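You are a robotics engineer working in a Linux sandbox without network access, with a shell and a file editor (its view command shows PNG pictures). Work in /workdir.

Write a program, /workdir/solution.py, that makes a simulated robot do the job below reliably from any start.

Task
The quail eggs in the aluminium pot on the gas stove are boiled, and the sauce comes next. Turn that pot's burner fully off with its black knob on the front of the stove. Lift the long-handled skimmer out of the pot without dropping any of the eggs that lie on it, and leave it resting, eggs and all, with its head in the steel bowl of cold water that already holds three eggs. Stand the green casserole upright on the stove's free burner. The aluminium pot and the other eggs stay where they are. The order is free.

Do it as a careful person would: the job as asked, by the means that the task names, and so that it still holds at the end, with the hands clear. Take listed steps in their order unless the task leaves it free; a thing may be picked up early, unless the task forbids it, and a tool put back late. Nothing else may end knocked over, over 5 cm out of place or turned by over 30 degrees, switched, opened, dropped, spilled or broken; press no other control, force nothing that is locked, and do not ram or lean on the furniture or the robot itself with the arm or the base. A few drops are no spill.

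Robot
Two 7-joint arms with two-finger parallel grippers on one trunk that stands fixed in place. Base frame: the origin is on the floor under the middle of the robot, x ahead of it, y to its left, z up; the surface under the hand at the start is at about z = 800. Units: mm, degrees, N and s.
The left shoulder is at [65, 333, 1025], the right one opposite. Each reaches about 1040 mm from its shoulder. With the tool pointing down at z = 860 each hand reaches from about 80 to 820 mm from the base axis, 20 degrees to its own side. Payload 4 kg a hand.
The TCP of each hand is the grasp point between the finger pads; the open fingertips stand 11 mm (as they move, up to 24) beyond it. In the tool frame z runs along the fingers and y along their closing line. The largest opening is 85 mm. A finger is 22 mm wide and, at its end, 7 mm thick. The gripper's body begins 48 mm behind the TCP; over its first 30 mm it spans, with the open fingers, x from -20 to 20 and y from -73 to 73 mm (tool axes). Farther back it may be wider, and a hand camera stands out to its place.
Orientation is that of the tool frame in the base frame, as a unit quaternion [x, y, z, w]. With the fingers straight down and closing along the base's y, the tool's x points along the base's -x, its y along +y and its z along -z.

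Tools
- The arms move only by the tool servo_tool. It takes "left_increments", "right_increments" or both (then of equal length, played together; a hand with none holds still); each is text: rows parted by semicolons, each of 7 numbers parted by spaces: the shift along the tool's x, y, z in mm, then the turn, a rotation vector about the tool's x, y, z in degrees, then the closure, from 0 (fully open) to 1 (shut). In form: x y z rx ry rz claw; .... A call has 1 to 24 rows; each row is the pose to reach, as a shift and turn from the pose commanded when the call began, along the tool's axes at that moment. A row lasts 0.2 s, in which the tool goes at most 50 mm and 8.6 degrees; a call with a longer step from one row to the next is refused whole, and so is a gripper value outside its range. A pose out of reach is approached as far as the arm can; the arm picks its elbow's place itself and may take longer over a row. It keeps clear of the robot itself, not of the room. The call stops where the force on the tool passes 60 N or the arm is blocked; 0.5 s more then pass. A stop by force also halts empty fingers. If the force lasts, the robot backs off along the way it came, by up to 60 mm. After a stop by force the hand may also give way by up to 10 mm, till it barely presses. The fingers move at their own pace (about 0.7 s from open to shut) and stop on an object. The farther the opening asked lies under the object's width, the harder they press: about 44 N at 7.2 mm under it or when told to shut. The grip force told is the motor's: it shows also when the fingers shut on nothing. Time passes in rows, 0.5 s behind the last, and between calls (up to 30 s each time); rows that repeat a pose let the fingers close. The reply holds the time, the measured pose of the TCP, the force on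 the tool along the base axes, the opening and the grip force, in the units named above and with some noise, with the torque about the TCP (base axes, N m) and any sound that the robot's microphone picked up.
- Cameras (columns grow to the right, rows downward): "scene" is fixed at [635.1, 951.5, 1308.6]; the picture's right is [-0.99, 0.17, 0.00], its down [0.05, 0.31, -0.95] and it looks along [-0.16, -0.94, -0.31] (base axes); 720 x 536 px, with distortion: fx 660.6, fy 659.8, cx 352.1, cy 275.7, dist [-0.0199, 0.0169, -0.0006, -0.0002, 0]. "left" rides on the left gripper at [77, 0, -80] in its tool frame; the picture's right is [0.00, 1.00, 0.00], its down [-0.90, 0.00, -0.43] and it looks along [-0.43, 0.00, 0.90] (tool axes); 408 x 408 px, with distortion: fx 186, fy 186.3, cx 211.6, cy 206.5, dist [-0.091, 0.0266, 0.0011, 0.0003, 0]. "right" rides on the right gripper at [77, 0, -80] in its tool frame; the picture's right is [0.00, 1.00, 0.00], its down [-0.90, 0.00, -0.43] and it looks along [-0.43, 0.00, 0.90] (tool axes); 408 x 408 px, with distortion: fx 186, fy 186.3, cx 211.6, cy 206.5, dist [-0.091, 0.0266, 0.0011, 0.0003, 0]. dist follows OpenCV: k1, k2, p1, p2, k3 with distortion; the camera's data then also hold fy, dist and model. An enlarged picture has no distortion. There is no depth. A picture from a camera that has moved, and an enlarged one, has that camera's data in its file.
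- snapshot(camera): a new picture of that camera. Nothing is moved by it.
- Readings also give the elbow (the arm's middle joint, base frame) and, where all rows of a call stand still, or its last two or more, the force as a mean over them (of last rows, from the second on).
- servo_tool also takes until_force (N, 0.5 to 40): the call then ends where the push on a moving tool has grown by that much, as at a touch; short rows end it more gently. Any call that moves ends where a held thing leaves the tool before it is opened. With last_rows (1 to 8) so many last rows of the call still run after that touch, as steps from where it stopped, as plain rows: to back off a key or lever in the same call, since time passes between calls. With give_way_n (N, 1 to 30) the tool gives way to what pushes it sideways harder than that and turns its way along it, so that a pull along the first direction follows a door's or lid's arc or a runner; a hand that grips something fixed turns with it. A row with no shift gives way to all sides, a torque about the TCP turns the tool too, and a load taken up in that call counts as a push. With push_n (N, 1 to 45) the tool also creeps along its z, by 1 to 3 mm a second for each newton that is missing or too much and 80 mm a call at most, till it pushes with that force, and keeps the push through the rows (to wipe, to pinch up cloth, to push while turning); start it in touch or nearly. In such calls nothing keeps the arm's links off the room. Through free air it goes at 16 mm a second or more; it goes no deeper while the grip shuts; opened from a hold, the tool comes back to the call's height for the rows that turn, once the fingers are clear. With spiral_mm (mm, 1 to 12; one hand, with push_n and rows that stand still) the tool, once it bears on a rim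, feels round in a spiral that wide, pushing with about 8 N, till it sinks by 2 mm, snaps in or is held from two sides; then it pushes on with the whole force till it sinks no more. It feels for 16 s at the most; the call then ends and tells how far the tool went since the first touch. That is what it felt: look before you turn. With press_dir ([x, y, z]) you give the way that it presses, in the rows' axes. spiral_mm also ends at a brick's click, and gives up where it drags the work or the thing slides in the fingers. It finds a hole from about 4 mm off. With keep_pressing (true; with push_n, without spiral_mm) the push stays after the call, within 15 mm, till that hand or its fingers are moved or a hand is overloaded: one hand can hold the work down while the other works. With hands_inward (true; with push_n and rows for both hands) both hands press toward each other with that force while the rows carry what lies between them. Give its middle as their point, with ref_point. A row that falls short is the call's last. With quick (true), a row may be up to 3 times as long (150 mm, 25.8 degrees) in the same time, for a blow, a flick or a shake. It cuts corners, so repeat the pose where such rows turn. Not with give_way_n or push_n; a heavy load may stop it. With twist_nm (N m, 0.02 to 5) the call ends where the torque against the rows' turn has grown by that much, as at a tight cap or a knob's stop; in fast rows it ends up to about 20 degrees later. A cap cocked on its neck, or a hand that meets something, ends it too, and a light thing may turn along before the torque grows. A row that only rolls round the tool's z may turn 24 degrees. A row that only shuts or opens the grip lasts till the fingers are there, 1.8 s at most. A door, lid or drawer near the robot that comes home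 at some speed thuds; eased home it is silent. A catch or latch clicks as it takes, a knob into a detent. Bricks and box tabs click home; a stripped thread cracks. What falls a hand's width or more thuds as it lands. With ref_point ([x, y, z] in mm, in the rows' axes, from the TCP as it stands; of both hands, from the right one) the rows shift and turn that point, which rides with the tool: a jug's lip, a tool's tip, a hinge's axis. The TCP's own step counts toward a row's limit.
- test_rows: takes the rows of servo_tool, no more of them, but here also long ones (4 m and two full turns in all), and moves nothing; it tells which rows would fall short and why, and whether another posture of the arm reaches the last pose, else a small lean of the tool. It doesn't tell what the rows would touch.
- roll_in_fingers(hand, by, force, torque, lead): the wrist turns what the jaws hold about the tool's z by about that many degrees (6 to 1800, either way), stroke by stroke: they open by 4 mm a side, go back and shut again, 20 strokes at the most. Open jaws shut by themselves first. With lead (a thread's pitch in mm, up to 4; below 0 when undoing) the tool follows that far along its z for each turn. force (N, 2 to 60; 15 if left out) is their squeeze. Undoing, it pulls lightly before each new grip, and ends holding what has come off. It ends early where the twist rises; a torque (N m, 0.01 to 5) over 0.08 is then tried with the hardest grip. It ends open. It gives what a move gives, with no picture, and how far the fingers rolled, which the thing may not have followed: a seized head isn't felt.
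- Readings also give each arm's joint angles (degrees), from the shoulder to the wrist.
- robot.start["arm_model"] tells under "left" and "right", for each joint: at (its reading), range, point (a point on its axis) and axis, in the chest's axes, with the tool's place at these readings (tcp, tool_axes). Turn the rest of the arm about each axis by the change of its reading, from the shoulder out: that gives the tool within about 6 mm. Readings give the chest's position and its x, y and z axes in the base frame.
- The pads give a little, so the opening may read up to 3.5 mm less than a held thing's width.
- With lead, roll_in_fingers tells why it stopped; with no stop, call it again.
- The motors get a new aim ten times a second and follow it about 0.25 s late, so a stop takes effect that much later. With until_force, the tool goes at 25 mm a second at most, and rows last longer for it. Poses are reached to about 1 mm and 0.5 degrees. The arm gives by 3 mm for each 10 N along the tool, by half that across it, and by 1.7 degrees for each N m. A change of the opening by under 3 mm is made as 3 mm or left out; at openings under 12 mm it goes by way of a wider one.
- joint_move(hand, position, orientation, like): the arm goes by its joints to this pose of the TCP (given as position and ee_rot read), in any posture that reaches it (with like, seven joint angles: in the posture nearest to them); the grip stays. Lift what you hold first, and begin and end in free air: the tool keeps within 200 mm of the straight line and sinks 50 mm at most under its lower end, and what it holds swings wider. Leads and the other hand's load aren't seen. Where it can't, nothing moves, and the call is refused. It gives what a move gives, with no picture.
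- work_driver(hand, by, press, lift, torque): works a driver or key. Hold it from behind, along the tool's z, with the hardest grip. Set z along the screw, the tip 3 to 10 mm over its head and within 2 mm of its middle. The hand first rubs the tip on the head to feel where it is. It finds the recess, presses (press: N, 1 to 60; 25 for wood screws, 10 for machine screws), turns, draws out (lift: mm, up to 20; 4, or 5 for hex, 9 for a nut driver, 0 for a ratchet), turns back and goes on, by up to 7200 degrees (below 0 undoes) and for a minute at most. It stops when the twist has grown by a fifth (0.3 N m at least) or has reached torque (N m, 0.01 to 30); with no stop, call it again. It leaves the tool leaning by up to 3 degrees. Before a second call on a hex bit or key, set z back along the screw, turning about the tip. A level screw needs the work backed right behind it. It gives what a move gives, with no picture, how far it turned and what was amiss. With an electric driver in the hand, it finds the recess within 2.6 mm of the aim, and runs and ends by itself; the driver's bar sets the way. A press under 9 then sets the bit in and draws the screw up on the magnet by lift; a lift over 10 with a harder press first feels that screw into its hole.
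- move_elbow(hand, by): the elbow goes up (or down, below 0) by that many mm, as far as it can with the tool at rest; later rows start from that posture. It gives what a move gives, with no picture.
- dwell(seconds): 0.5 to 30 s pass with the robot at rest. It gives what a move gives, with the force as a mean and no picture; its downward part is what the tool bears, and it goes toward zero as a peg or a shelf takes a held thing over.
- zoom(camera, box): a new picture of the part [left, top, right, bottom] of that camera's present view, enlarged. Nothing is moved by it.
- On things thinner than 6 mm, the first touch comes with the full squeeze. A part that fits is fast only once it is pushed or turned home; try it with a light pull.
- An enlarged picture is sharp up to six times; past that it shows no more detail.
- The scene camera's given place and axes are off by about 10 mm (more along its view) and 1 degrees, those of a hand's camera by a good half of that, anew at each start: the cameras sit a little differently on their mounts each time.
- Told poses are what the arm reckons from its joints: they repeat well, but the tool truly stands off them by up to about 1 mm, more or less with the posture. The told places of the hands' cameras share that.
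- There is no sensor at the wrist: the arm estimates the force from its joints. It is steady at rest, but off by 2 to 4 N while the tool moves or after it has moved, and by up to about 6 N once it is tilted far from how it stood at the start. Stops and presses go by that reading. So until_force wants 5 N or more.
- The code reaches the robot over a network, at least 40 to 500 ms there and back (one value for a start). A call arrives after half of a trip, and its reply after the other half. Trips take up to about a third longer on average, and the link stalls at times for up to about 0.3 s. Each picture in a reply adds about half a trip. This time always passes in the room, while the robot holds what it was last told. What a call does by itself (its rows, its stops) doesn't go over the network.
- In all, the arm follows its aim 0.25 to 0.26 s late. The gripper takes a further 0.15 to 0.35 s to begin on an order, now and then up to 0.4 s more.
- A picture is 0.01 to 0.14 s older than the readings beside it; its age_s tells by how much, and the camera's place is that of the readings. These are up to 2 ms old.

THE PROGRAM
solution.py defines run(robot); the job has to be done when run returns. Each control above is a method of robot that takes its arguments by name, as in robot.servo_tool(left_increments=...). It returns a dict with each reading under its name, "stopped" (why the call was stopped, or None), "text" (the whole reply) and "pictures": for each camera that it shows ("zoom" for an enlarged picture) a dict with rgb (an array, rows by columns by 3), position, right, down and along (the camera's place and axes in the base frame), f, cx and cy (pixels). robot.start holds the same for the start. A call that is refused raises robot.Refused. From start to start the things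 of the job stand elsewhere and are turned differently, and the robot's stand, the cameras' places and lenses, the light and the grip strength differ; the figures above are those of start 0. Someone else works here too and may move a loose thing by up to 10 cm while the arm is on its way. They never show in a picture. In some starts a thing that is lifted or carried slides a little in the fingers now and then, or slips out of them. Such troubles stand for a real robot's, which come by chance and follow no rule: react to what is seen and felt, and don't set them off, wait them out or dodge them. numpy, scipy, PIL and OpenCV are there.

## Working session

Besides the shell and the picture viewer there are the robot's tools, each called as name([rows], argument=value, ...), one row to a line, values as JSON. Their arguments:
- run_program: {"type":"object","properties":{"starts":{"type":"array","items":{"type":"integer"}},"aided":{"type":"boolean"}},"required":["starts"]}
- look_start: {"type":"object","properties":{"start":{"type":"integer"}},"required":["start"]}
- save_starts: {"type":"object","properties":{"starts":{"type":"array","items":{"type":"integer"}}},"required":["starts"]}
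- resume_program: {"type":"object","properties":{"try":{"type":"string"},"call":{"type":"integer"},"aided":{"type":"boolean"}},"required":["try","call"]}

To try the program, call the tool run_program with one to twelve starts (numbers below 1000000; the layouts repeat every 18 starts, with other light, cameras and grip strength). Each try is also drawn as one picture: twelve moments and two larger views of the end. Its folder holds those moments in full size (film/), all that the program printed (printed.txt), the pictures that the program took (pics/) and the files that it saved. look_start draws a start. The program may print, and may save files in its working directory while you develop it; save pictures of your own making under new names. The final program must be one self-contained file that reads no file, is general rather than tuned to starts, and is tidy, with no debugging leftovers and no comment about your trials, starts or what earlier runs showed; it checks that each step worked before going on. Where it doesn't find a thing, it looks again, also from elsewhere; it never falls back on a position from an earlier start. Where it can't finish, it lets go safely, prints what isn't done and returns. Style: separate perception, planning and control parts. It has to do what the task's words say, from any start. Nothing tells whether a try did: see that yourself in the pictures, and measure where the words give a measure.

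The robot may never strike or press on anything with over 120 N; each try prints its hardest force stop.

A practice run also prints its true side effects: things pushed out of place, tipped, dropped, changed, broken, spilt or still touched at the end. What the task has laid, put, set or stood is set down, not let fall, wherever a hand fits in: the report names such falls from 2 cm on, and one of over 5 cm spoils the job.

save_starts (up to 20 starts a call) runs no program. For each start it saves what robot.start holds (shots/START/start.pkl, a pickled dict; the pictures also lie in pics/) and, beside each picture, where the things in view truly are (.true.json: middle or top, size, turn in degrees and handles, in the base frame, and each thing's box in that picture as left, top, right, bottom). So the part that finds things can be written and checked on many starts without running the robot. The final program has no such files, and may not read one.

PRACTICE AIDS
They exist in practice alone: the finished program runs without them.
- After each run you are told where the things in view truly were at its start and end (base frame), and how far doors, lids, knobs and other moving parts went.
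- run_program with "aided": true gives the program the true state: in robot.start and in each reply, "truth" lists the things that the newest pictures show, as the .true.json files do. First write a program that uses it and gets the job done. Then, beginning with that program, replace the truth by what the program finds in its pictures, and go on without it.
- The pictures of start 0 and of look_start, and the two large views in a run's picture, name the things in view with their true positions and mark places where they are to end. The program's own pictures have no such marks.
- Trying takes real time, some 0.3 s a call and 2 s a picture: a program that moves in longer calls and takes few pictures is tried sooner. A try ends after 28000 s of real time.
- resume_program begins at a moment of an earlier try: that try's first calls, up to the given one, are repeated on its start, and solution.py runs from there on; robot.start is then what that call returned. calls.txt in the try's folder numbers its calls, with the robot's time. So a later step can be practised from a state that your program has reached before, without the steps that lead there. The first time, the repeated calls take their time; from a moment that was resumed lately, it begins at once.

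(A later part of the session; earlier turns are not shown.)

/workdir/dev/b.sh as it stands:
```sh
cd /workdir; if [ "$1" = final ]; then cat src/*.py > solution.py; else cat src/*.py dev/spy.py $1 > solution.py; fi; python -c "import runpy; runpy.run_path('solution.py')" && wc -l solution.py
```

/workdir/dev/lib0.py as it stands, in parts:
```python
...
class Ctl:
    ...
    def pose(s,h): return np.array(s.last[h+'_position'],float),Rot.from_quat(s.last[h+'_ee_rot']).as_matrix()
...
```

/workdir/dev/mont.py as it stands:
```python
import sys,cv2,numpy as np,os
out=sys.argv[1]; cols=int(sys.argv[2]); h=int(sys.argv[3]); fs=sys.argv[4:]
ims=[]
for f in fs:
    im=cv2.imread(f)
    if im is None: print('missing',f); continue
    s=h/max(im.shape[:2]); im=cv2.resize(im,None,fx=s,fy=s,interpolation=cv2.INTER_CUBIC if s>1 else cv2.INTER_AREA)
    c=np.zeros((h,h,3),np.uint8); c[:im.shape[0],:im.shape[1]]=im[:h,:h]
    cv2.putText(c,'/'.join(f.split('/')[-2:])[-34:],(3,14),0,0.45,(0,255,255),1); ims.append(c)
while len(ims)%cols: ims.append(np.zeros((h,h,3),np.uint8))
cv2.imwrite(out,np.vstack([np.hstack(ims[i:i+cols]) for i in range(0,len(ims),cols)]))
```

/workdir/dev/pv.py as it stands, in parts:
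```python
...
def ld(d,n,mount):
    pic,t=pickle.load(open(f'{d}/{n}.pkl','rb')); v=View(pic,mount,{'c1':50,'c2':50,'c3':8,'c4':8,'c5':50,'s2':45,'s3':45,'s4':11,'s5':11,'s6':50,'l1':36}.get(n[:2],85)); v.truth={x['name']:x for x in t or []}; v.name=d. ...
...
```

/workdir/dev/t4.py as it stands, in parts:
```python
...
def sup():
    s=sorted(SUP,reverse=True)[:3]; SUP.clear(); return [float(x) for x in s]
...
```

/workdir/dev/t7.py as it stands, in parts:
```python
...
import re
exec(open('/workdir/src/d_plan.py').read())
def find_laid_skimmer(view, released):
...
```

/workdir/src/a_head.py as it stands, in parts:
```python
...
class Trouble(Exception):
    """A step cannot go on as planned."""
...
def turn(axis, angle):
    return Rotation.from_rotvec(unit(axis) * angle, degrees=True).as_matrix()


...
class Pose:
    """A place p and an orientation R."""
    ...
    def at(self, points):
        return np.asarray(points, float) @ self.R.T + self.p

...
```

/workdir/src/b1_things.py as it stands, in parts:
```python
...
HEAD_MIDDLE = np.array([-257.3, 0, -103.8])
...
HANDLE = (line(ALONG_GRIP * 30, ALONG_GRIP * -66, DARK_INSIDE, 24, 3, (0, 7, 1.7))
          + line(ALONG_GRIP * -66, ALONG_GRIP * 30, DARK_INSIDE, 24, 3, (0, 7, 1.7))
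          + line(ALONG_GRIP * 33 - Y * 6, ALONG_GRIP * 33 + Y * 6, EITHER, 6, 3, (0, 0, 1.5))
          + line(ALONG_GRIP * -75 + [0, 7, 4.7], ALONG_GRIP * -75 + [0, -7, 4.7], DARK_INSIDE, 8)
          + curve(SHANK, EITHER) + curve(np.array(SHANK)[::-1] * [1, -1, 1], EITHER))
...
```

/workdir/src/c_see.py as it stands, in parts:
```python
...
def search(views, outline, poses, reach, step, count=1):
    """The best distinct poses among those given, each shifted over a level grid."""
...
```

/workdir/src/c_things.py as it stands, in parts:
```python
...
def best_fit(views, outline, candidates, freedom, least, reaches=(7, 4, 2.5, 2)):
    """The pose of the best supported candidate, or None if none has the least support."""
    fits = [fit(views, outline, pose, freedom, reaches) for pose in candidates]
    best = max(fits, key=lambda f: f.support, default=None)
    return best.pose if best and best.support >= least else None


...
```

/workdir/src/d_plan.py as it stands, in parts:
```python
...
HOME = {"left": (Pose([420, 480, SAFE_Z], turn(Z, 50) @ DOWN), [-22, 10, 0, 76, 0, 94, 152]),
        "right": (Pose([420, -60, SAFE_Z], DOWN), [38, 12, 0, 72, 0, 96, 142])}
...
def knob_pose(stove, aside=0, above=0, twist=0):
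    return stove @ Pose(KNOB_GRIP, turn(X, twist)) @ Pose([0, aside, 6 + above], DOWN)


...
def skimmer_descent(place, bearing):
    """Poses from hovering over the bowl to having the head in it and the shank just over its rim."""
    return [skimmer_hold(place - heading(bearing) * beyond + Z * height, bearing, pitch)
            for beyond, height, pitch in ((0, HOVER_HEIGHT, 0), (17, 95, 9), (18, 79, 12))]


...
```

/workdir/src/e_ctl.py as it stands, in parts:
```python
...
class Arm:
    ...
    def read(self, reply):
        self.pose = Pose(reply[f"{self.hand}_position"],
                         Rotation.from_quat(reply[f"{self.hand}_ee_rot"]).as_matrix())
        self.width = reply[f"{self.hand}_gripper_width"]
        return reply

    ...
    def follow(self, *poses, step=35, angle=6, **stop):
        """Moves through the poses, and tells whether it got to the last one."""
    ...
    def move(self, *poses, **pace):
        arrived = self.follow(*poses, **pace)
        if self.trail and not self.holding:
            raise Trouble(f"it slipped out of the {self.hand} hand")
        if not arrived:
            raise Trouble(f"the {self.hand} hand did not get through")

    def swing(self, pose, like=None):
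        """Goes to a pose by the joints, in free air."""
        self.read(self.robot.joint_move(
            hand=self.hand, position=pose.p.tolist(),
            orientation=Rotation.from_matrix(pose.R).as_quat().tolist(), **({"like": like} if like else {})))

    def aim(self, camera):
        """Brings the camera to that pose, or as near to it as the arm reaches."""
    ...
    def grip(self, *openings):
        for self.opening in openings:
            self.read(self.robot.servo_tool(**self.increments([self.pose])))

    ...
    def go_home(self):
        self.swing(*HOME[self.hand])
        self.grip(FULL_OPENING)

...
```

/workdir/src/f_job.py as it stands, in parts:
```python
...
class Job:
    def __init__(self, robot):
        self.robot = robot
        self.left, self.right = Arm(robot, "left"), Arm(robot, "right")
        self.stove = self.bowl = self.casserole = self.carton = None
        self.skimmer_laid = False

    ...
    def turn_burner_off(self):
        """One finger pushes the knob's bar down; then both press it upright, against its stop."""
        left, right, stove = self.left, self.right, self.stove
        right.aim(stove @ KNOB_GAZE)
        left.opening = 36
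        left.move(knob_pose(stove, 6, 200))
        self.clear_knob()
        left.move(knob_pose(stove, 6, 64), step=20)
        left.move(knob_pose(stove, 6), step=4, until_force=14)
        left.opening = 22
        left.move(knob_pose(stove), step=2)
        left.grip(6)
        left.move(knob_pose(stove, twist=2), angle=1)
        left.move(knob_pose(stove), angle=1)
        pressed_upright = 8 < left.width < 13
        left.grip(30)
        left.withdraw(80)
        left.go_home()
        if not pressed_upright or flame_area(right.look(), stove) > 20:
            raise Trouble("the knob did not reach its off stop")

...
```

```bash
cd /workdir; sed -n '/find_skimmer_in_pot/,$p' runs/016_start48/dbg.txt | cut -c1-200
```

```text
   > find_skimmer_in_pot P([662.9, -8.0, 1104.8] y-121 t3) [0.82, 0.82, 0.49] 1.2s
63 servo r t 142.3 [612.7, -95.9, 1148.8] F [-1.6, -0.9, 1.2] w 45.3 0 J [11, 18, 16, 101, -83, 59, 20]  
64 move_ r t 143.4 [612.6, -95.8, 1149.0] F [-1.5, -0.9, 1.2] w 45.3 0 J [11, 18, 16, 101, -83, 59, 20]  
65 zoom {'camera': 'right', 'box': [139, 107, 295, 263]}
   > find_skimmer_in_pot P([663.2, -7.4, 1104.6] y-118 t3) [0.95, 0.89, 0.85] 1.1s
66 servo r t 146.8 [635.0, -54.5, 1128.8] F [-1.9, 0.3, -0.4] w 45.3 0 J [16, 23, 16, 99, -88, 55, 21]  
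67 servo r t 150.0 [663.0, -8.3, 1104.8] F [0.6, -1.7, 0.3] w 45.3 0 J [19, 28, 14, 94, -91, 50, 21] 10 
68 servo r t 151.6 [663.0, -8.6, 1104.9] F [0.6, -1.7, 0.4] w 20.5 0 J [19, 28, 14, 94, -91, 50, 21]  
69 servo r t 153.7 [662.9, -8.6, 1104.9] F [-1.1, 0.0, -1.4] w 11.3 30 J [20, 28, 14, 94, -89, 50, 20]  
      # skimmer [[736.0, 114.0, 1044.0], -121.0, 1]
70 servo r t 156.7 [662.2, -8.1, 1124.3] F [-1.5, -0.4, -1.9] w 11.3 31 J [19, 27, 14, 93, -90, 50, 20]  
      # skimmer [[736.0, 116.0, 1069.0], -121.0, 1]
71 servo r t 159.9 [663.5, -8.9, 1220.6] F [1.1, -2.4, -2.5] w 11.3 31 J [20, 22, 16, 81, -76, 54, -2]  
      # skimmer [[736.0, 116.0, 1164.0], -121.0, 0]
72 snapshot {'camera': 'left'}
      # skimmer [[737.0, 115.0, 1162.0], -121.0, 0]
   > find_bowl P([413.3, 332.4, 806.3] y-0 t0) [1.0, 1.0, 1.0] 0.4s
   > handle_bearing -91.3 [] 0.0s
73 servo r t 166.3 [408.2, 75.6, 1221.6] F [-0.8, -0.1, -1.5] w 11.3 31 J [27, 8, 9, 99, -72, 66, 9]  
      # skimmer [[411.0, 219.0, 1164.0], -92.0, 0]
74 snapshot {'camera': 'left'}
      # skimmer [[412.0, 219.0, 1164.0], -92.0, 0]
   > confirm_bowl P([413.4, 332.5, 806.4] y-0 t0) [1.0] 0.0s
75 servo r t 170.6 [406.7, 74.1, 1054.9] F [-1.0, -0.3, -2.2] w 11.3 31 J [26, 21, 8, 117, -88, 62, 43]  
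      # skimmer [[409.0, 217.0, 997.0], -91.0, 0]
76 zoom {'camera': 'left', 'box': [126, 82, 266, 222]}
   > confirm_bowl P([412.5, 331.3, 803.0] y0 t0) [0.82] 0.0s
   > find_head [411.3, 323.6, 951.0] [0.93, 0.92, 0.62] 0.3s
77 servo r t 172.9 [408.8, 82.8, 1056.1] F [-2.5, -0.4, -3.6] w 11.3 30 J [26, 22, 8, 117, -90, 61, 44]  
      # skimmer [[412.0, 227.0, 1000.0], -91.0, 0]
78 servo r t 178.5 [408.5, 85.5, 985.8] F [-0.5, 0.7, -2.0] w 11.3 30 J [23, 35, 6, 123, -103, 69, 66] 8 
      # skimmer [[412.0, 234.0, 946.0], -92.0, 7]
79 servo r t 183.3 [410.3, 84.7, 929.3] F [-0.4, -0.4, -1.9] w 11.3 31 J [21, 48, 4, 123, -108, 78, 81] 8 
      # skimmer [[414.0, 237.0, 904.0], -91.0, 12]
80 servo r t 184.8 [409.3, 84.9, 930.8] F [-0.6, -1.2, -0.3] w 20.5 0 J [21, 48, 4, 124, -108, 78, 81]  
      # skimmer [[414.0, 240.0, 895.0], -91.0, 8]
81 servo r t 186.2 [409.3, 84.8, 930.6] F [-0.5, -1.2, -0.9] w 35.6 0 J [21, 48, 4, 124, -108, 78, 81]  
82 servo r t 187.6 [409.3, 84.8, 930.6] F [-0.5, -1.2, -0.9] w 50.4 0 J [21, 48, 4, 124, -108, 78, 81]  
83 servo r t 189.7 [407.0, 6.9, 946.9] F [-1.8, -1.0, 0.5] w 50.4 0 J [11, 45, 8, 127, -96, 83, 82]  
84 servo r t 192.1 [407.2, 7.1, 1180.1] F [-2.0, -0.3, -1.5] w 50.4 0 J [13, 12, 9, 115, -86, 80, 37]  
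85 zoom {'camera': 'left', 'box': [90, 18, 274, 202]}
   > find_laid_skimmer P([407.2, 81.7, 924.0] y-92 t11) [0.76, 0.67, 0.43] 0.4s
86 joint l t 196.5 [419.5, 479.9, 1179.9] F [1.4, -0.2, 0.4] w 85.1 0 J [-24, 11, -1, 70, 0, 100, 152]  
87 servo l t 197.5 [419.7, 480.0, 1179.7] F [1.4, -0.2, 0.4] w 85.1 0 J [-24, 11, -1, 69, 0, 100, 152]  
```

```bash
cd /workdir; python - <<'EOF'
import re
def sub(f,a,b):
    s=open(f).read(); assert s.count(a)==1,(f,a,s.count(a)); open(f,'w').write(s.replace(a,b))
sub('src/d_plan.py','(17, 95, 9), (18, 79, 12))]','(17, 95, 9), (13, 65, 9))]')
sub('src/e_ctl.py','''    def swing(self, pose, like=None):
        """Goes to a pose by the joints, in free air."""
        self.read(self.robot.joint_move(
            hand=self.hand, position=pose.p.tolist(),
            orientation=Rotation.from_matrix(pose.R).as_quat().tolist(), **({"like": like} if like else {})))

''','''    def work(self, pose, **pace):
        """A small move with something loose between the fingers, whose letting go may stop it."""
        if not any(self.follow(pose, **pace) for _ in range(3)):
            raise Trouble(f"the {self.hand} hand is held up")

''')
sub('src/e_ctl.py','''        self.swing(*HOME[self.hand])
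''','''        pose, joints = HOME[self.hand]
        quaternion = Rotation.from_matrix(pose.R).as_quat()
        self.read(self.robot.joint_move(hand=self.hand, position=pose.p.tolist(),
                                        orientation=quaternion.tolist(), like=joints))
''')
sub('src/f_job.py','''        left.move(knob_pose(stove), step=2)
        left.grip(6)
        left.move(knob_pose(stove, twist=2), angle=1)
        left.move(knob_pose(stove), angle=1)
''','''        left.work(knob_pose(stove), step=2)
        left.grip(6)
        left.work(knob_pose(stove, twist=2), angle=1)
        left.work(knob_pose(stove), angle=1)
''')
s=open('src/f_job.py').read().replace('self.skimmer_laid = False','self.let_go_at = None').replace('self.skimmer_laid','self.let_go_at'); open('src/f_job.py','w').write(s)
EOF
sh dev/b.sh; grep -n "swing" src/*.py
```

```text
1088 solution.py
```

run_program(starts=[39,41,50,51,52,53], aided=true)

```text
start 39: the program ran to its end; ended at 178 s after 88 calls; force stops 0; side effects: none; picture: runs/017_start39/film.png
truly, at the start (base frame, mm): left burner knob middle [539.0, 250.0, 851.0], turned to 100.0 degrees (shut 0.0, open 160.0); skimmer middle [735.0, 163.0, 1042.0], turned -121.0 degrees; steel bowl middle [374.0, 371.0, 843.0], turned 180.0 degrees; green casserole middle [339.0, -126.0, 865.0], turned -83.0 degrees; right burner top [765.0, -118.0, 928.0], turned -90.0 degrees; right burner knob middle [539.0, -118.0, 851.0], turned to 0.0 degrees (shut 0.0, open 160.0); lid middle [510.0, -350.0, 931.0], turned -100.0 degrees; burner cap middle [765.0, -118.0, 908.0], turned -90.0 degrees; pan support middle [772.0, -128.0, 910.0], turned -54.0 degrees; gas stove middle [736.0, 60.0, 855.0],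 turned -90.0 degrees; single cream carton middle [510.0, -350.0, 866.0], turned -100.0 degrees; aluminium pot middle [765.0, 250.0, 984.0], turned -90.0 degrees
truly, at the end (base frame, mm): left burner knob middle [539.0, 250.0, 851.0], turned to 0.0 degrees (shut 0.0, open 160.0); skimmer middle [378.0, 282.0, 892.0], turned -88.0 degrees; steel bowl middle [374.0, 371.0, 843.0], turned 180.0 degrees; green casserole middle [766.0, -125.0, 993.0], turned 90.0 degrees; quail egg middle [397.0, 427.0, 851.0], turned -8.0 degrees; quail egg middle [369.0, 435.0, 851.0], turned 74.0 degrees; quail egg middle [343.0, 425.0, 855.0], turned 81.0 degrees; quail egg middle [405.0, 403.0, 846.0], turned 142.0 degrees; quail egg middle [363.0, 406.0, 844.0], turned -24.0 degrees; quail egg middle [337.0, 395.0, 848.0], turned 90.0 degrees; quail egg middle [391.0, 377.0, 842.0], turned -126.0 degrees; quail egg middle [361.0, 380.0, 840.0], turned 152.0 degrees; right burner knob middle [539.0, -118.0, 851.0], turned to 0.0 degrees (shut 0.0, open 160.0)
truly, parts that move: left burner knob turns from 0 (shut) to 160 (open) degrees: 100 at the start, -0 to 100 on the way, 0 at the end; right burner knob turns from 0 (shut) to 160 (open) degrees: 0 at the start, 0 to 0 on the way, 0 at the end
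Done: turning the burner off.
Done: standing the casserole on the free burner.
Done: laying the skimmer in the bowl.

start 41: the program ran to its end; ended at 197 s after 88 calls; force stops 0; side effects: none; picture: runs/017_start41/film.png
truly, at the start (base frame, mm): left burner knob middle [589.0, 200.0, 851.0], turned to 100.0 degrees (shut 0.0, open 160.0); skimmer middle [785.0, 113.0, 1042.0], turned -121.0 degrees; steel bowl middle [408.0, 340.0, 843.0], turned -115.0 degrees; green casserole middle [372.0, -154.0, 865.0], turned -80.0 degrees; right burner top [815.0, -168.0, 928.0], turned -90.0 degrees; right burner knob middle [589.0, -168.0, 851.0], turned to 0.0 degrees (shut 0.0, open 160.0); lid middle [560.0, -400.0, 931.0], turned -100.0 degrees
truly, at the end (base frame, mm): left burner knob middle [589.0, 200.0, 851.0], turned to 0.0 degrees (shut 0.0, open 160.0); skimmer middle [403.0, 237.0, 897.0], turned -93.0 degrees; steel bowl middle [408.0, 340.0, 843.0], turned -115.0 degrees; green casserole middle [816.0, -168.0, 993.0], turned 90.0 degrees; quail egg middle [379.0, 384.0, 861.0], turned 64.0 degrees; quail egg middle [406.0, 391.0, 856.0], turned 70.0 degrees; quail egg middle [434.0, 381.0, 856.0], turned -11.0 degrees; quail egg middle [370.0, 353.0, 856.0], turned 81.0 degrees; quail egg middle [439.0, 356.0, 851.0], turned 138.0 degrees; quail egg middle [402.0, 361.0, 848.0], turned -14.0 degrees; quail egg middle [422.0, 331.0, 847.0], turned -133.0 degrees; quail egg middle [393.0, 337.0, 846.0], turned 153.0 degrees; right burner knob middle [589.0, -168.0, 851.0], turned to 0.0 degrees (shut 0.0, open 160.0)
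truly, parts that move: left burner knob turns from 0 (shut) to 160 (open) degrees: 100 at the start, 0 to 100 on the way, 0 at the end; right burner knob turns from 0 (shut) to 160 (open) degrees: 0 at the start, 0 to 0 on the way, 0 at the end
Done: turning the burner off.
Done: standing the casserole on the free burner.
Done: laying the skimmer in the bowl.

start 50: the program ran to its end; ended at 210 s after 87 calls; force stops 0; side effects: none; picture: runs/017_start50/film.png
truly, at the start (base frame, mm): left burner knob middle [539.0, 250.0, 851.0], turned to 100.0 degrees (shut 0.0, open 160.0); skimmer middle [735.0, 163.0, 1042.0], turned -121.0 degrees; steel bowl middle [314.0, 266.0, 843.0], turned 138.0 degrees; green casserole middle [332.0, -255.0, 865.0], turned 89.0 degrees; right burner top [765.0, -118.0, 928.0], turned -90.0 degrees; right burner knob middle [539.0, -118.0, 851.0], turned to 0.0 degrees (shut 0.0, open 160.0); lid middle [510.0, -350.0, 931.0], turned -100.0 degrees; single cream carton middle [510.0, -350.0, 866.0], turned -100.0 degrees; quail egg middle [758.0, 272.0, 981.0], turned 59.0 degrees
truly, at the end (base frame, mm): left burner knob middle [539.0, 250.0, 851.0], turned to 0.0 degrees (shut 0.0, open 160.0); skimmer middle [336.0, 166.0, 898.0], turned -82.0 degrees; steel bowl middle [314.0, 266.0, 843.0], turned 138.0 degrees; green casserole middle [765.0, -118.0, 993.0], turned -90.0 degrees; right burner knob middle [539.0, -118.0, 851.0], turned to 0.0 degrees (shut 0.0, open 160.0); quail egg middle [337.0, 311.0, 852.0], turned 0.0 degrees; quail egg middle [308.0, 315.0, 854.0], turned 80.0 degrees; quail egg middle [284.0, 304.0, 861.0], turned 86.0 degrees; quail egg middle [346.0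, 287.0, 847.0], turned 156.0 degrees; lid middle [510.0, -350.0, 931.0], turned -100.0 degrees; quail egg middle [305.0, 286.0, 849.0], turned -9.0 degrees; quail egg middle [334.0, 260.0, 845.0], turned -119.0 degrees; quail egg middle [280.0, 273.0, 856.0], turned 94.0 degrees; quail egg middle [304.0, 260.0, 846.0], turned 158.0 degrees; single cream carton middle [510.0, -350.0, 866.0], turned -100.0 degrees
truly, parts that move: left burner knob turns from 0 (shut) to 160 (open) degrees: 100 at the start, -0 to 100 on the way, 0 at the end; right burner knob turns from 0 (shut) to 160 (open) degrees: 0 at the start, 0 to 0 on the way, 0 at the end; top counter unit drawer slides from 0 (shut) to 475 (open) mm: 0 at the start, 0 to 0 on the way, 0 at the end
Done: turning the burner off.
Done: standing the casserole on the free burner.
Done: laying the skimmer in the bowl.

start 51: the program ran to its end; ended at 301 s after 129 calls; force stops 0; side effects: none; picture: runs/017_start51/film.png
truly, at the start (base frame, mm): left burner knob middle [539.0, 150.0, 851.0], turned to 100.0 degrees (shut 0.0, open 160.0); skimmer middle [735.0, 63.0, 1042.0], turned -121.0 degrees; steel bowl middle [321.0, 250.0, 843.0], turned 10.0 degrees; green casserole middle [365.0, -107.0, 865.0], turned 93.0 degrees; right burner top [765.0, -218.0, 928.0], turned -90.0 degrees; right burner knob middle [539.0, -218.0, 851.0], turned to 0.0 degrees (shut 0.0, open 160.0); lid middle [510.0, -450.0, 931.0], turned -100.0 degrees; burner cap middle [765.0, -218.0, 908.0], turned -90.0 degrees; pan support middle [772.0, -228.0, 910.0], turned -54.0 degrees; single cream carton middle [510.0, -450.0, 866.0], turned -100.0 degrees; gas stove middle [736.0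, -40.0, 855.0], turned -90.0 degrees
truly, at the end (base frame, mm): left burner knob middle [539.0, 150.0, 851.0], turned to 0.1 degrees (shut 0.0, open 160.0); skimmer middle [330.0, 162.0, 892.0], turned -80.0 degrees; steel bowl middle [321.0, 250.0, 843.0], turned 10.0 degrees; green casserole middle [768.0, -214.0, 993.0], turned -93.0 degrees; quail egg middle [329.0, 311.0, 858.0], turned -3.0 degrees; quail egg middle [300.0, 314.0, 858.0], turned 79.0 degrees; right burner knob middle [539.0, -218.0, 851.0], turned to 0.0 degrees (shut 0.0, open 160.0); quail egg middle [340.0, 288.0, 852.0], turned 148.0 degrees; quail egg middle [276.0, 301.0, 862.0], turned 86.0 degrees; quail egg middle [298.0, 285.0, 849.0], turned -13.0 degrees; quail egg middle [330.0, 261.0, 846.0], turned -117.0 degrees; quail egg middle [275.0, 270.0, 853.0], turned 98.0 degrees; quail egg middle [301.0, 259.0, 844.0], turned 159.0 degrees; aluminium pot middle [765.0, 150.0, 984.0], turned -90.0 degrees
truly, parts that move: left burner knob turns from 0 (shut) to 160 (open) degrees: 100 at the start, -0 to 100 on the way, 0.1 at the end; right burner knob turns from 0 (shut) to 160 (open) degrees: 0 at the start, 0 to 0 on the way, 0 at the end
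Done: turning the burner off.
Done: standing the casserole on the free burner.
trouble: the skimmer's head is not seen lying in the bowl
trouble: the skimmer's head is not seen lying in the bowl
trouble: the skimmer's head is not seen lying in the bowl
trouble: the skimmer's head is not seen lying in the bowl
Not done: laying the skimmer in the bowl (the skimmer's head is not seen lying in the bowl).

start 52: the program ran to its end; ended at 189 s after 89 calls; force stops 0; side effects: none; picture: runs/017_start52/film.png
truly, at the start (base frame, mm): left burner knob middle [539.0, 200.0, 851.0], turned to 100.0 degrees (shut 0.0, open 160.0); skimmer middle [735.0, 113.0, 1042.0], turned -121.0 degrees; steel bowl middle [315.0, 22.0, 843.0], turned 55.0 degrees; green casserole middle [299.0, -312.0, 865.0], turned 92.0 degrees; right burner top [765.0, -168.0, 928.0], turned -90.0 degrees; lid middle [510.0, -400.0, 931.0], turned -100.0 degrees; right burner knob middle [539.0, -168.0, 851.0], turned to 0.0 degrees (shut 0.0, open 160.0); single cream carton middle [510.0, -400.0, 866.0], turned -100.0 degrees
truly, at the end (base frame, mm): left burner knob middle [539.0, 200.0, 851.0], turned to 0.0 degrees (shut 0.0, open 160.0); skimmer middle [331.0, -80.0, 897.0], turned -81.0 degrees; steel bowl middle [315.0, 22.0, 843.0], turned 55.0 degrees; green casserole middle [766.0, -171.0, 993.0], turned -90.0 degrees; lid middle [510.0, -400.0, 931.0], turned -100.0 degrees; single cream carton middle [510.0, -400.0, 866.0], turned -100.0 degrees; right burner knob middle [539.0, -168.0, 851.0], turned to 0.0 degrees (shut 0.0, open 160.0)
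truly, parts that move: left burner knob turns from 0 (shut) to 160 (open) degrees: 100 at the start, -0 to 100 on the way, 0 at the end; right burner knob turns from 0 (shut) to 160 (open) degrees: 0 at the start, 0 to 0 on the way, 0 at the end; top counter unit drawer slides from 0 (shut) to 475 (open) mm: 0 at the start, 0 to 0 on the way, 0 at the end
Done: turning the burner off.
Done: standing the casserole on the free burner.
Done: laying the skimmer in the bowl.

start 53: the program ran to its end; ended at 184 s after 88 calls; force stops 0; side effects: none; picture: runs/017_start53/film.png
truly, at the start (base frame, mm): left burner knob middle [539.0, 150.0, 851.0], turned to 100.0 degrees (shut 0.0, open 160.0); skimmer middle [735.0, 63.0, 1042.0], turned -121.0 degrees; steel bowl middle [358.0, 129.0, 843.0], turned 178.0 degrees; green casserole middle [340.0, -206.0, 865.0], turned -70.0 degrees; right burner top [765.0, -218.0, 928.0], turned -90.0 degrees; right burner knob middle [539.0, -218.0, 851.0], turned to 0.0 degrees (shut 0.0, open 160.0); lid middle [510.0, -450.0, 931.0], turned -100.0 degrees; burner cap middle [765.0, -218.0, 908.0], turned -90.0 degrees; pan support middle [772.0, -228.0, 910.0], turned -54.0 degrees; single cream carton middle [510.0, -450.0, 866.0], turned -100.0 degrees; gas stove middle [736.0, -40.0, 855.0], turned -90.0 degrees; quail egg middle [758.0, 172.0, 981.0], turned 59.0 degrees; aluminium pot middle [765.0, 150.0, 984.0], turned -90.0 degrees
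truly, at the end (base frame, mm): left burner knob middle [539.0, 150.0, 851.0], turned to 0.0 degrees (shut 0.0, open 160.0); skimmer middle [365.0, 26.0, 897.0], turned -87.0 degrees; steel bowl middle [358.0, 129.0, 843.0], turned 178.0 degrees; green casserole middle [765.0, -221.0, 993.0], turned 90.0 degrees; right burner knob middle [539.0, -218.0, 851.0], turned to 0.0 degrees (shut 0.0, open 160.0); lid middle [510.0, -450.0, 931.0], turned -100.0 degrees; single cream carton middle [510.0, -450.0, 866.0], turned -100.0 degrees; quail egg middle [352.0, 178.0, 858.0], turned 71.0 degrees; quail egg middle [381.0, 172.0, 858.0], turned -4.0 degrees
truly, parts that move: left burner knob turns from 0 (shut) to 160 (open) degrees: 100 at the start, -0 to 100 on the way, 0 at the end; right burner knob turns from 0 (shut) to 160 (open) degrees: 0 at the start, 0 to 0 on the way, 0 at the end
Done: turning the burner off.
Done: standing the casserole on the free burner.
Done: laying the skimmer in the bowl.
```

```bash
cd /workdir; for d in runs/017_*; do echo $d; grep -A40 find_head $d/dbg.txt | grep -E "find_head|# skimmer|servo r|find_laid" | head -14 | cut -c1-130; done;  fs=""; for d in runs/017_*; do n=$(grep -B1 find_laid $d/dbg.txt | grep zoom | head -1 | cut -d' ' -f1); [ -z "$n" ] && n=$(grep -B12 find_laid $d/dbg.txt | grep zoom | head -1 | cut -d' ' -f1); fs="$fs $d/$(printf p%03d.jpg $n)"; done; python dev/mont.py dev/m.jpg 3 460 $fs
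```

```text
runs/017_start39
   > find_head None [0.79, 0.6, 0.54] 0.4s
78 servo r t 155.2 [384.6, 123.7, 1054.4] F [2.1, 3.8, -4.3] w 11.1 27 J [28, 23, 1, 115, -91, 57, 43]  
      # skimmer [[379.0, 268.0, 998.0], -88.0, 0]
79 servo r t 160.6 [386.4, 125.6, 983.8] F [3.8, 4.0, -5.0] w 11.1 27 J [25, 36, -1, 120, -104, 65, 66] 8 
      # skimmer [[379.0, 275.0, 943.0], -88.0, 7]
80 servo r t 165.1 [384.8, 123.3, 928.6] F [3.8, 3.0, -2.4] w 11.1 27 J [24, 46, -1, 121, -108, 70, 78] 8 
      # skimmer [[378.0, 275.0, 895.0], -88.0, 9]
81 servo r t 166.3 [384.8, 123.4, 928.9] F [3.6, 3.2, -1.1] w 20.8 0 J [24, 46, -1, 121, -108, 70, 78]  
      # skimmer [[378.0, 275.0, 895.0], -88.0, 8]
82 servo r t 167.5 [384.7, 123.3, 928.6] F [3.7, 2.7, -1.7] w 34.8 0 J [24, 46, -1, 121, -108, 70, 78]  
      # skimmer [[378.0, 282.0, 892.0], -88.0, 6]
83 servo r t 168.7 [384.7, 123.4, 928.6] F [3.7, 2.8, -1.8] w 50.8 0 J [24, 46, -1, 121, -108, 70, 78]  
84 servo r t 170.7 [388.3, 46.1, 949.3] F [3.4, 4.5, -3.0] w 50.8 0 J [15, 42, 3, 126, -97, 75, 77]  
85 servo r t 173.4 [389.3, 45.0, 1179.4] F [3.1, 3.4, -2.5] w 50.8 0 J [15, 12, 2, 112, -83, 74, 31]  
runs/017_start41
   > find_head [416.2, 338.2, 938.5] [0.92, 0.9, 0.57] 0.3s
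78 servo r t 172.0 [396.2, 85.9, 1058.7] F [2.6, -0.7, -1.4] w 11.2 20 J [25, 20, 4, 118, -90, 59, 43]  
      # skimmer [[402.0, 229.0, 1001.0], -92.0, 1]
79 servo r t 177.6 [397.3, 87.6, 988.2] F [0.6, 0.6, -0.7] w 11.2 21 J [22, 34, 3, 124, -103, 67, 67] 8 
      # skimmer [[403.0, 236.0, 946.0], -92.0, 6]
80 servo r t 182.3 [397.2, 86.1, 932.2] F [1.7, -1.0, 0.0] w 11.2 21 J [21, 45, 2, 125, -107, 73, 80] 8 
      # skimmer [[402.0, 237.0, 898.0], -91.0, 9]
81 servo r t 183.6 [397.3, 86.4, 933.2] F [1.8, -0.9, 2.5] w 20.8 0 J [21, 45, 2, 125, -107, 73, 80]  
      # skimmer [[403.0, 237.0, 897.0], -93.0, 8]
82 servo r t 184.9 [397.2, 86.4, 933.1] F [1.9, -1.2, 2.0] w 34.8 0 J [21, 45, 2, 125, -107, 73, 80]  
      # skimmer [[403.0, 237.0, 897.0], -93.0, 7]
83 servo r t 186.2 [397.2, 86.4, 933.1] F [1.9, -1.1, 2.0] w 50.0 0 J [21, 45, 2, 125, -107, 73, 80]  
84 servo r t 188.5 [395.6, 8.9, 953.6] F [2.4, 0.1, 0.3] w 49.6 0 J [11, 41, 6, 129, -95, 78, 79]  
85 servo r t 191.4 [396.0, 8.4, 1179.4] F [2.8, -0.3, 0.5] w 49.6 0 J [12, 10, 6, 114, -82, 77, 33]  
runs/017_start50
   > find_head [305.3, 254.0, 942.7] [0.99, 0.97, 0.58] 0.3s
77 servo r t 183.8 [360.1, 4.8, 1061.4] F [0.7, -0.1, -3.3] w 11.3 27 J [16, 19, 9, 120, -75, 75, 47]  
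      # skimmer [[336.0, 156.0, 1000.0], -80.0, 1]
78 servo r t 189.8 [361.0, 6.9, 990.4] F [-0.4, 0.0, -2.7] w 11.3 27 J [12, 33, 7, 126, -84, 78, 68] 8 
      # skimmer [[335.0, 164.0, 947.0], -79.0, 6]
79 servo r t 194.7 [361.2, 4.2, 933.6] F [0.5, -0.7, -1.9] w 11.3 27 J [10, 45, 5, 126, -86, 80, 81] 8 
      # skimmer [[336.0, 164.0, 897.0], -80.0, 9]
80 servo r t 196.1 [361.2, 4.4, 933.5] F [0.7, 0.1, 0.0] w 20.7 1 J [10, 44, 6, 126, -86, 79, 81]  
      # skimmer [[335.0, 164.0, 897.0], -79.0, 8]
81 servo r t 197.7 [361.3, 4.4, 933.4] F [0.8, -0.4, -0.4] w 34.7 0 J [10, 44, 6, 126, -86, 79, 81]  
      # skimmer [[336.0, 165.0, 898.0], -81.0, 7]
82 servo r t 199.2 [361.3, 4.4, 933.4] F [0.9, -0.4, -0.5] w 49.7 0 J [10, 44, 6, 126, -86, 79, 81]  
      # skimmer [[336.0, 165.0, 898.0], -82.0, 8]
83 servo r t 201.5 [372.1, -72.8, 954.3] F [0.5, -0.6, -1.2] w 49.7 0 J [2, 42, 11, 125, -74, 86, 78]  
runs/017_start51
   > find_head [332.0, 250.0, 949.1] [0.89, 0.89, 0.6] 0.4s
77 servo r t 189.4 [353.4, -2.3, 1056.4] F [2.8, 2.6, -1.8] w 11.2 29 J [20, 18, 15, 123, -77, 76, 49]  
      # skimmer [[336.0, 140.0, 999.0], -83.0, 0]
78 servo r t 196.1 [354.7, -0.0, 986.0] F [0.5, 2.7, -0.7] w 11.2 29 J [16, 34, 12, 128, -85, 81, 71] 8 
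      # skimmer [[336.0, 148.0, 945.0], -83.0, 7]
79 servo r t 201.1 [353.2, -2.2, 930.3] F [0.4, 2.4, 1.8] w 10.8 29 J [14, 46, 12, 129, -88, 84, 84] 8 
      # skimmer [[334.0, 147.0, 897.0], -83.0, 9]
80 servo r t 202.7 [353.0, -2.2, 930.1] F [0.6, 1.2, 3.2] w 20.4 0 J [14, 45, 12, 129, -88, 84, 84]  
      # skimmer [[334.0, 148.0, 897.0], -83.0, 8]
81 servo r t 204.3 [353.1, -2.2, 930.2] F [0.7, 1.1, 2.7] w 35.6 0 J [14, 45, 12, 129, -88, 84, 84]  
      # skimmer [[330.0, 162.0, 892.0], -80.0, 9]
82 servo r t 205.9 [353.1, -2.2, 930.1] F [0.6, 1.0, 2.8] w 50.4 0 J [14, 45, 12, 129, -88, 84, 84]  
83 servo r t 208.3 [362.5, -79.3, 951.0] F [-0.3, 3.8, 0.2] w 50.4 0 J [4, 42, 16, 128, -75, 88, 82]  
84 servo r t 210.7 [361.9, -79.4, 1180.8] F [0.3, 2.6, 1.7] w 50.4 0 J [8, 11, 18, 113, -70, 97, 38]  
runs/017_start52
   > find_head [307.4, 30.4, 961.5] [0.88, 0.88, 0.58] 0.3s
79 servo r t 165.3 [355.0, -229.8, 1056.8] F [1.3, 3.4, -0.2] w 11.2 24 J [-11, 24, 23, 114, -50, 102, 63]  
      # skimmer [[332.0, -89.0, 1000.0], -81.0, 0]
80 servo r t 170.8 [355.1, -226.5, 986.7] F [1.6, 2.5, -0.4] w 11.2 24 J [-15, 38, 20, 118, -52, 98, 78] 8 
      # skimmer [[332.0, -80.0, 946.0], -81.0, 6]
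81 servo r t 175.4 [355.3, -229.3, 931.1] F [2.7, 3.0, 1.6] w 11.2 23 J [-17, 48, 19, 118, -53, 96, 86] 8 
      # skimmer [[331.0, -81.0, 897.0], -81.0, 9]
82 servo r t 176.7 [355.3, -229.2, 931.0] F [2.4, 2.5, 2.2] w 20.7 0 J [-17, 48, 19, 118, -53, 96, 86]  
      # skimmer [[331.0, -81.0, 897.0], -82.0, 8]
83 servo r t 178.2 [355.3, -229.2, 930.9] F [2.5, 2.3, 1.8] w 34.8 0 J [-17, 48, 19, 118, -53, 96, 86]  
      # skimmer [[331.0, -80.0, 897.0], -81.0, 7]
84 servo r t 179.5 [355.3, -229.2, 930.9] F [2.5, 2.4, 1.8] w 49.6 0 J [-17, 48, 19, 118, -53, 96, 86]  
85 servo r t 181.5 [366.3, -305.9, 951.5] F [1.3, 2.4, 2.4] w 49.6 0 J [-23, 48, 22, 108, -47, 104, 83]  
86 servo r t 184.3 [367.8, -305.7, 1179.3] F [1.8, 3.4, 2.2] w 49.6 0 J [-47, 24, -13, 95, -48, 115, 42]  
runs/017_start53
   > find_head [358.4, 132.5, 951.5] [0.94, 0.94, 0.71] 0.3s
78 servo r t 160.4 [376.4, -126.0, 1055.6] F [3.8, 0.3, -2.7] w 10.8 36 J [5, 20, 24, 121, -64, 90, 55]  
      # skimmer [[365.0, 17.0, 999.0], -86.0, 0]
79 servo r t 165.9 [377.7, -123.0, 985.0] F [2.6, -0.3, -1.1] w 10.8 36 J [1, 35, 22, 126, -69, 91, 75] 8 
      # skimmer [[366.0, 25.0, 944.0], -86.0, 6]
80 servo r t 171.3 [376.8, -125.5, 929.7] F [3.6, -0.6, 0.1] w 10.8 36 J [-2, 47, 19, 126, -71, 91, 86] 8 
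      # skimmer [[365.0, 24.0, 897.0], -86.0, 10]
81 servo r t 172.5 [376.8, -125.5, 928.9] F [3.8, -0.3, 1.3] w 20.4 0 J [-2, 47, 19, 126, -71, 91, 86]  
      # skimmer [[365.0, 25.0, 897.0], -86.0, 9]
82 servo r t 173.8 [376.9, -125.5, 929.0] F [4.0, -0.5, 0.9] w 35.2 0 J [-2, 47, 19, 126, -71, 91, 86]  
      # skimmer [[365.0, 25.0, 897.0], -87.0, 8]
83 servo r t 175.2 [376.9, -125.5, 929.0] F [3.9, -0.6, 0.9] w 50.4 0 J [-2, 47, 19, 126, -71, 91, 86]  
      # skimmer [[365.0, 26.0, 897.0], -87.0, 8]
84 servo r t 177.3 [382.1, -203.4, 949.4] F [3.9, -0.5, 0.1] w 50.4 0 J [-10, 45, 23, 120, -61, 98, 83]  
```

View /workdir/dev/m.jpg

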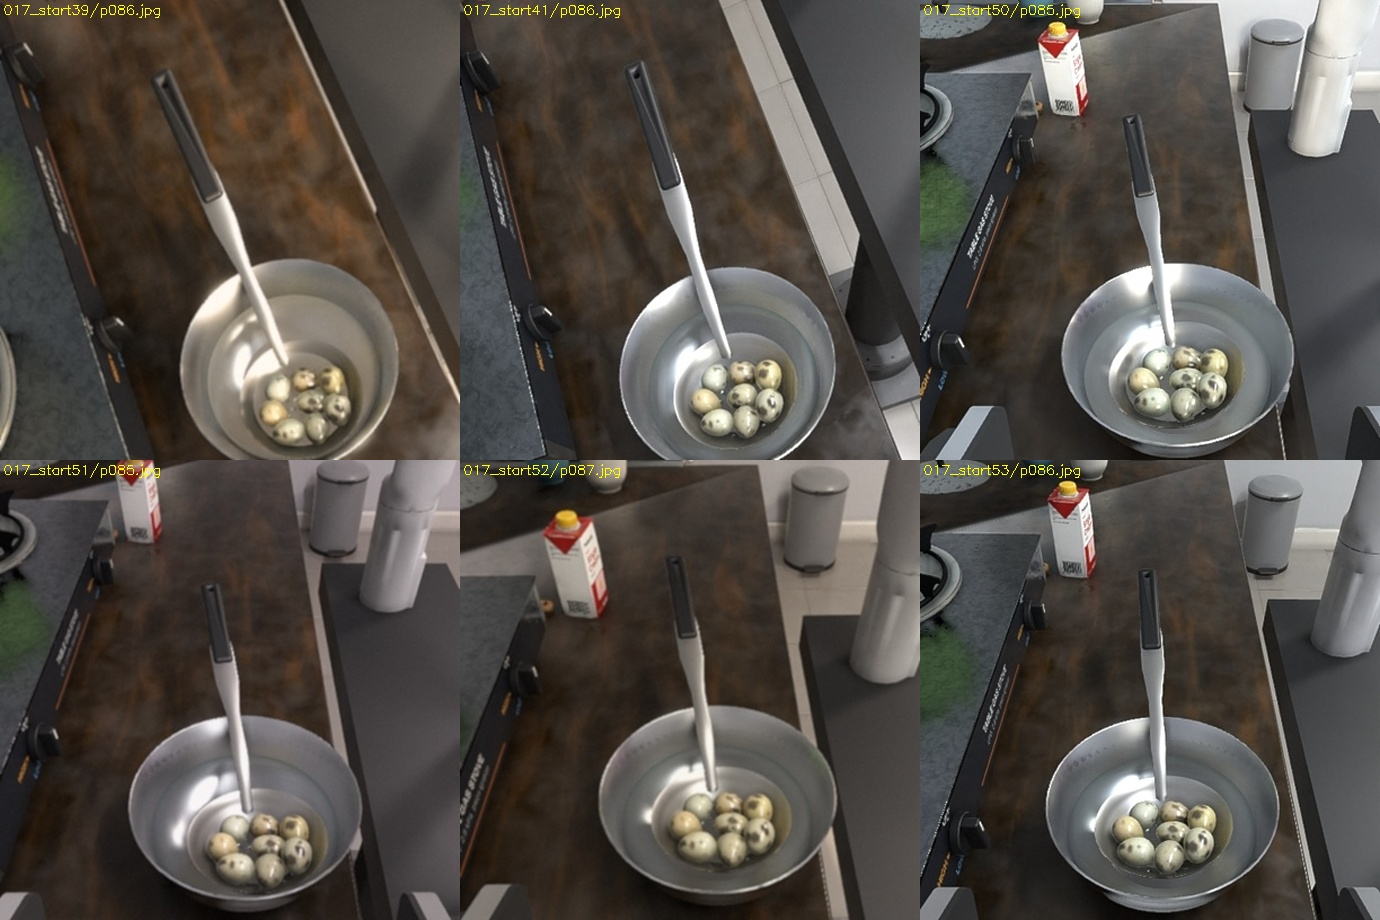

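```bash
cd /workdir; cat > dev/t7.py <<'EOF'
__name__='x'; exec(open('/workdir/dev/t4.py').read())
import re
exec(open('/workdir/src/d_plan.py').read())
def find_laid_skimmer(view, released):
    poses = [released @ Pose([0, 0, 0], turn(Z, yaw) @ turn(HEAD_MIDDLE, roll))
             for yaw in range(-12, 13, 3) for roll in (-10, 0, 10)]
    candidates = search([view], HANDLE, poses, 45, 3, 4)
    return best_fit([view], HANDLE, candidates, [10, 10, 2, 6, 1, 4], 0.5, (6, 4, 2.5, 2))
for d in sorted(glob.glob('/workdir/runs/01[567]_*')):
    L=open(d+'/dbg.txt').read().split('\n')
    i=[k for k,l in enumerate(L) if 'find_laid' in l][0]
    n=int([l for l in L[:i] if ' zoom ' in l][-1].split()[0])
    p=eval(re.search(r't [\d.]+ (\[.*?\])',[l for l in L[:i] if 'servo r' in l and ' w 20.' in l][-1]).group(1))
    br=float([l for l in L[:i] if 'handle_bearing' in l][-1].split()[2])
    b=eval(re.search(r'P\((\[.*?\])',[l for l in L[:i] if 'confirm_bowl' in l][-1]).group(1))
    v=ld(d,'p%03d'%n,np.zeros(6)); v.opening=85; t0=time.time()
    rel=Pose(p,turn(Z,br)@turn(Y,9))
    s=find_laid_skimmer(v,rel); print(d[-7:],s and (s.at(HEAD_MIDDLE)-b,round(s.tilt)),sup(),round(time.time()-t0,1),end=' ')
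    n=int([l for l in L[:i] if "snapshot {'camera': 'left'}" in l][-3].split()[0]); v=ld(d,'p%03d'%n,np.zeros(6)); s=find_laid_skimmer(v,rel); print('absent',sup()[:1])
EOF
python dev/t7.py
```

```text
start16 (array([ 1.8, 23.6, 62.7]), 12) [0.77, 0.74, 0.74] 1.3 absent [0.48]
_start3 (array([ 6. , 32.8, 59.9]), 12) [0.77, 0.73, 0.45] 1.4 absent [0.52]
_start5 (array([-10.6,  21.6,  67.4]), 9) [0.76, 0.76, 0.74] 1.4 absent [0.46]
start36 (array([-3.8, 27. , 65.9]), 14) [0.74, 0.63, 0.52] 1.4 absent [0.52]
start37 (array([ 0.8, 30.9, 67.8]), 12) [0.72, 0.63, 0.51] 1.4 absent [0.46]
start38 (array([-0.1, 26.9, 68.4]), 9) [0.74, 0.74, 0.68] 1.5 absent [0.54]
start40 (array([ 3.3, 32.3, 63.5]), 12) [0.77, 0.77, 0.71] 1.4 absent [0.43]
start42 (array([-8.3, 25.9, 66.6]), 11) [0.7, 0.65, 0.63] 1.4 absent [0.33]
start43 (array([-0.5, 21.4, 59.7]), 12) [0.71, 0.7, 0.48] 1.4 absent [0.43]
start44 (array([ 0.8, 13.8, 63.1]), 12) [0.71, 0.68, 0.66] 1.4 absent [0.4]
start45 (array([-13.7,  35.5,  62.8]), 12) [0.68, 0.67, 0.55] 1.2 absent [0.5]
start46 (array([ 1. , 19.8, 59.3]), 10) [0.76, 0.59, 0.51] 1.2 absent [0.4]
start47 (array([ 4.8, 17.9, 57.2]), 12) [0.7, 0.67, 0.67] 1.2 absent [0.4]
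start48 (array([ 5.8, 30.3, 65.7]), 12) [0.76, 0.71, 0.48] 1.3 absent [0.46]
start49 (array([-5.6, 23.6, 63.9]), 13) [0.6, 0.6, 0.52] 1.4 absent [0.39]
start39 (array([-7.9, 31.4, 66.5]), 13) [0.68, 0.67, 0.61] 1.4 absent [0.51]
start41 (array([-11.4,  32.1,  78. ]), 14) [0.59, 0.46, 0.43] 1.4 absent [0.56]
start50 (array([-2.4, 24.2, 71.3]), 13) [0.7, 0.67, 0.63] 1.3 absent [0.37]
start51 (array([-14.8,  40.9,  67.5]), 13) [0.7, 0.65, 0.63] 1.4 absent [0.41]
start52 (array([  3.8, -12.1,  50.5]), 11) [0.9, 0.87, 0.79] 1.4 absent [0.45]
start53 (array([-0.5, 17.3, 64.9]), 12) [0.7, 0.7, 0.7] 1.4 absent [0.45]
```

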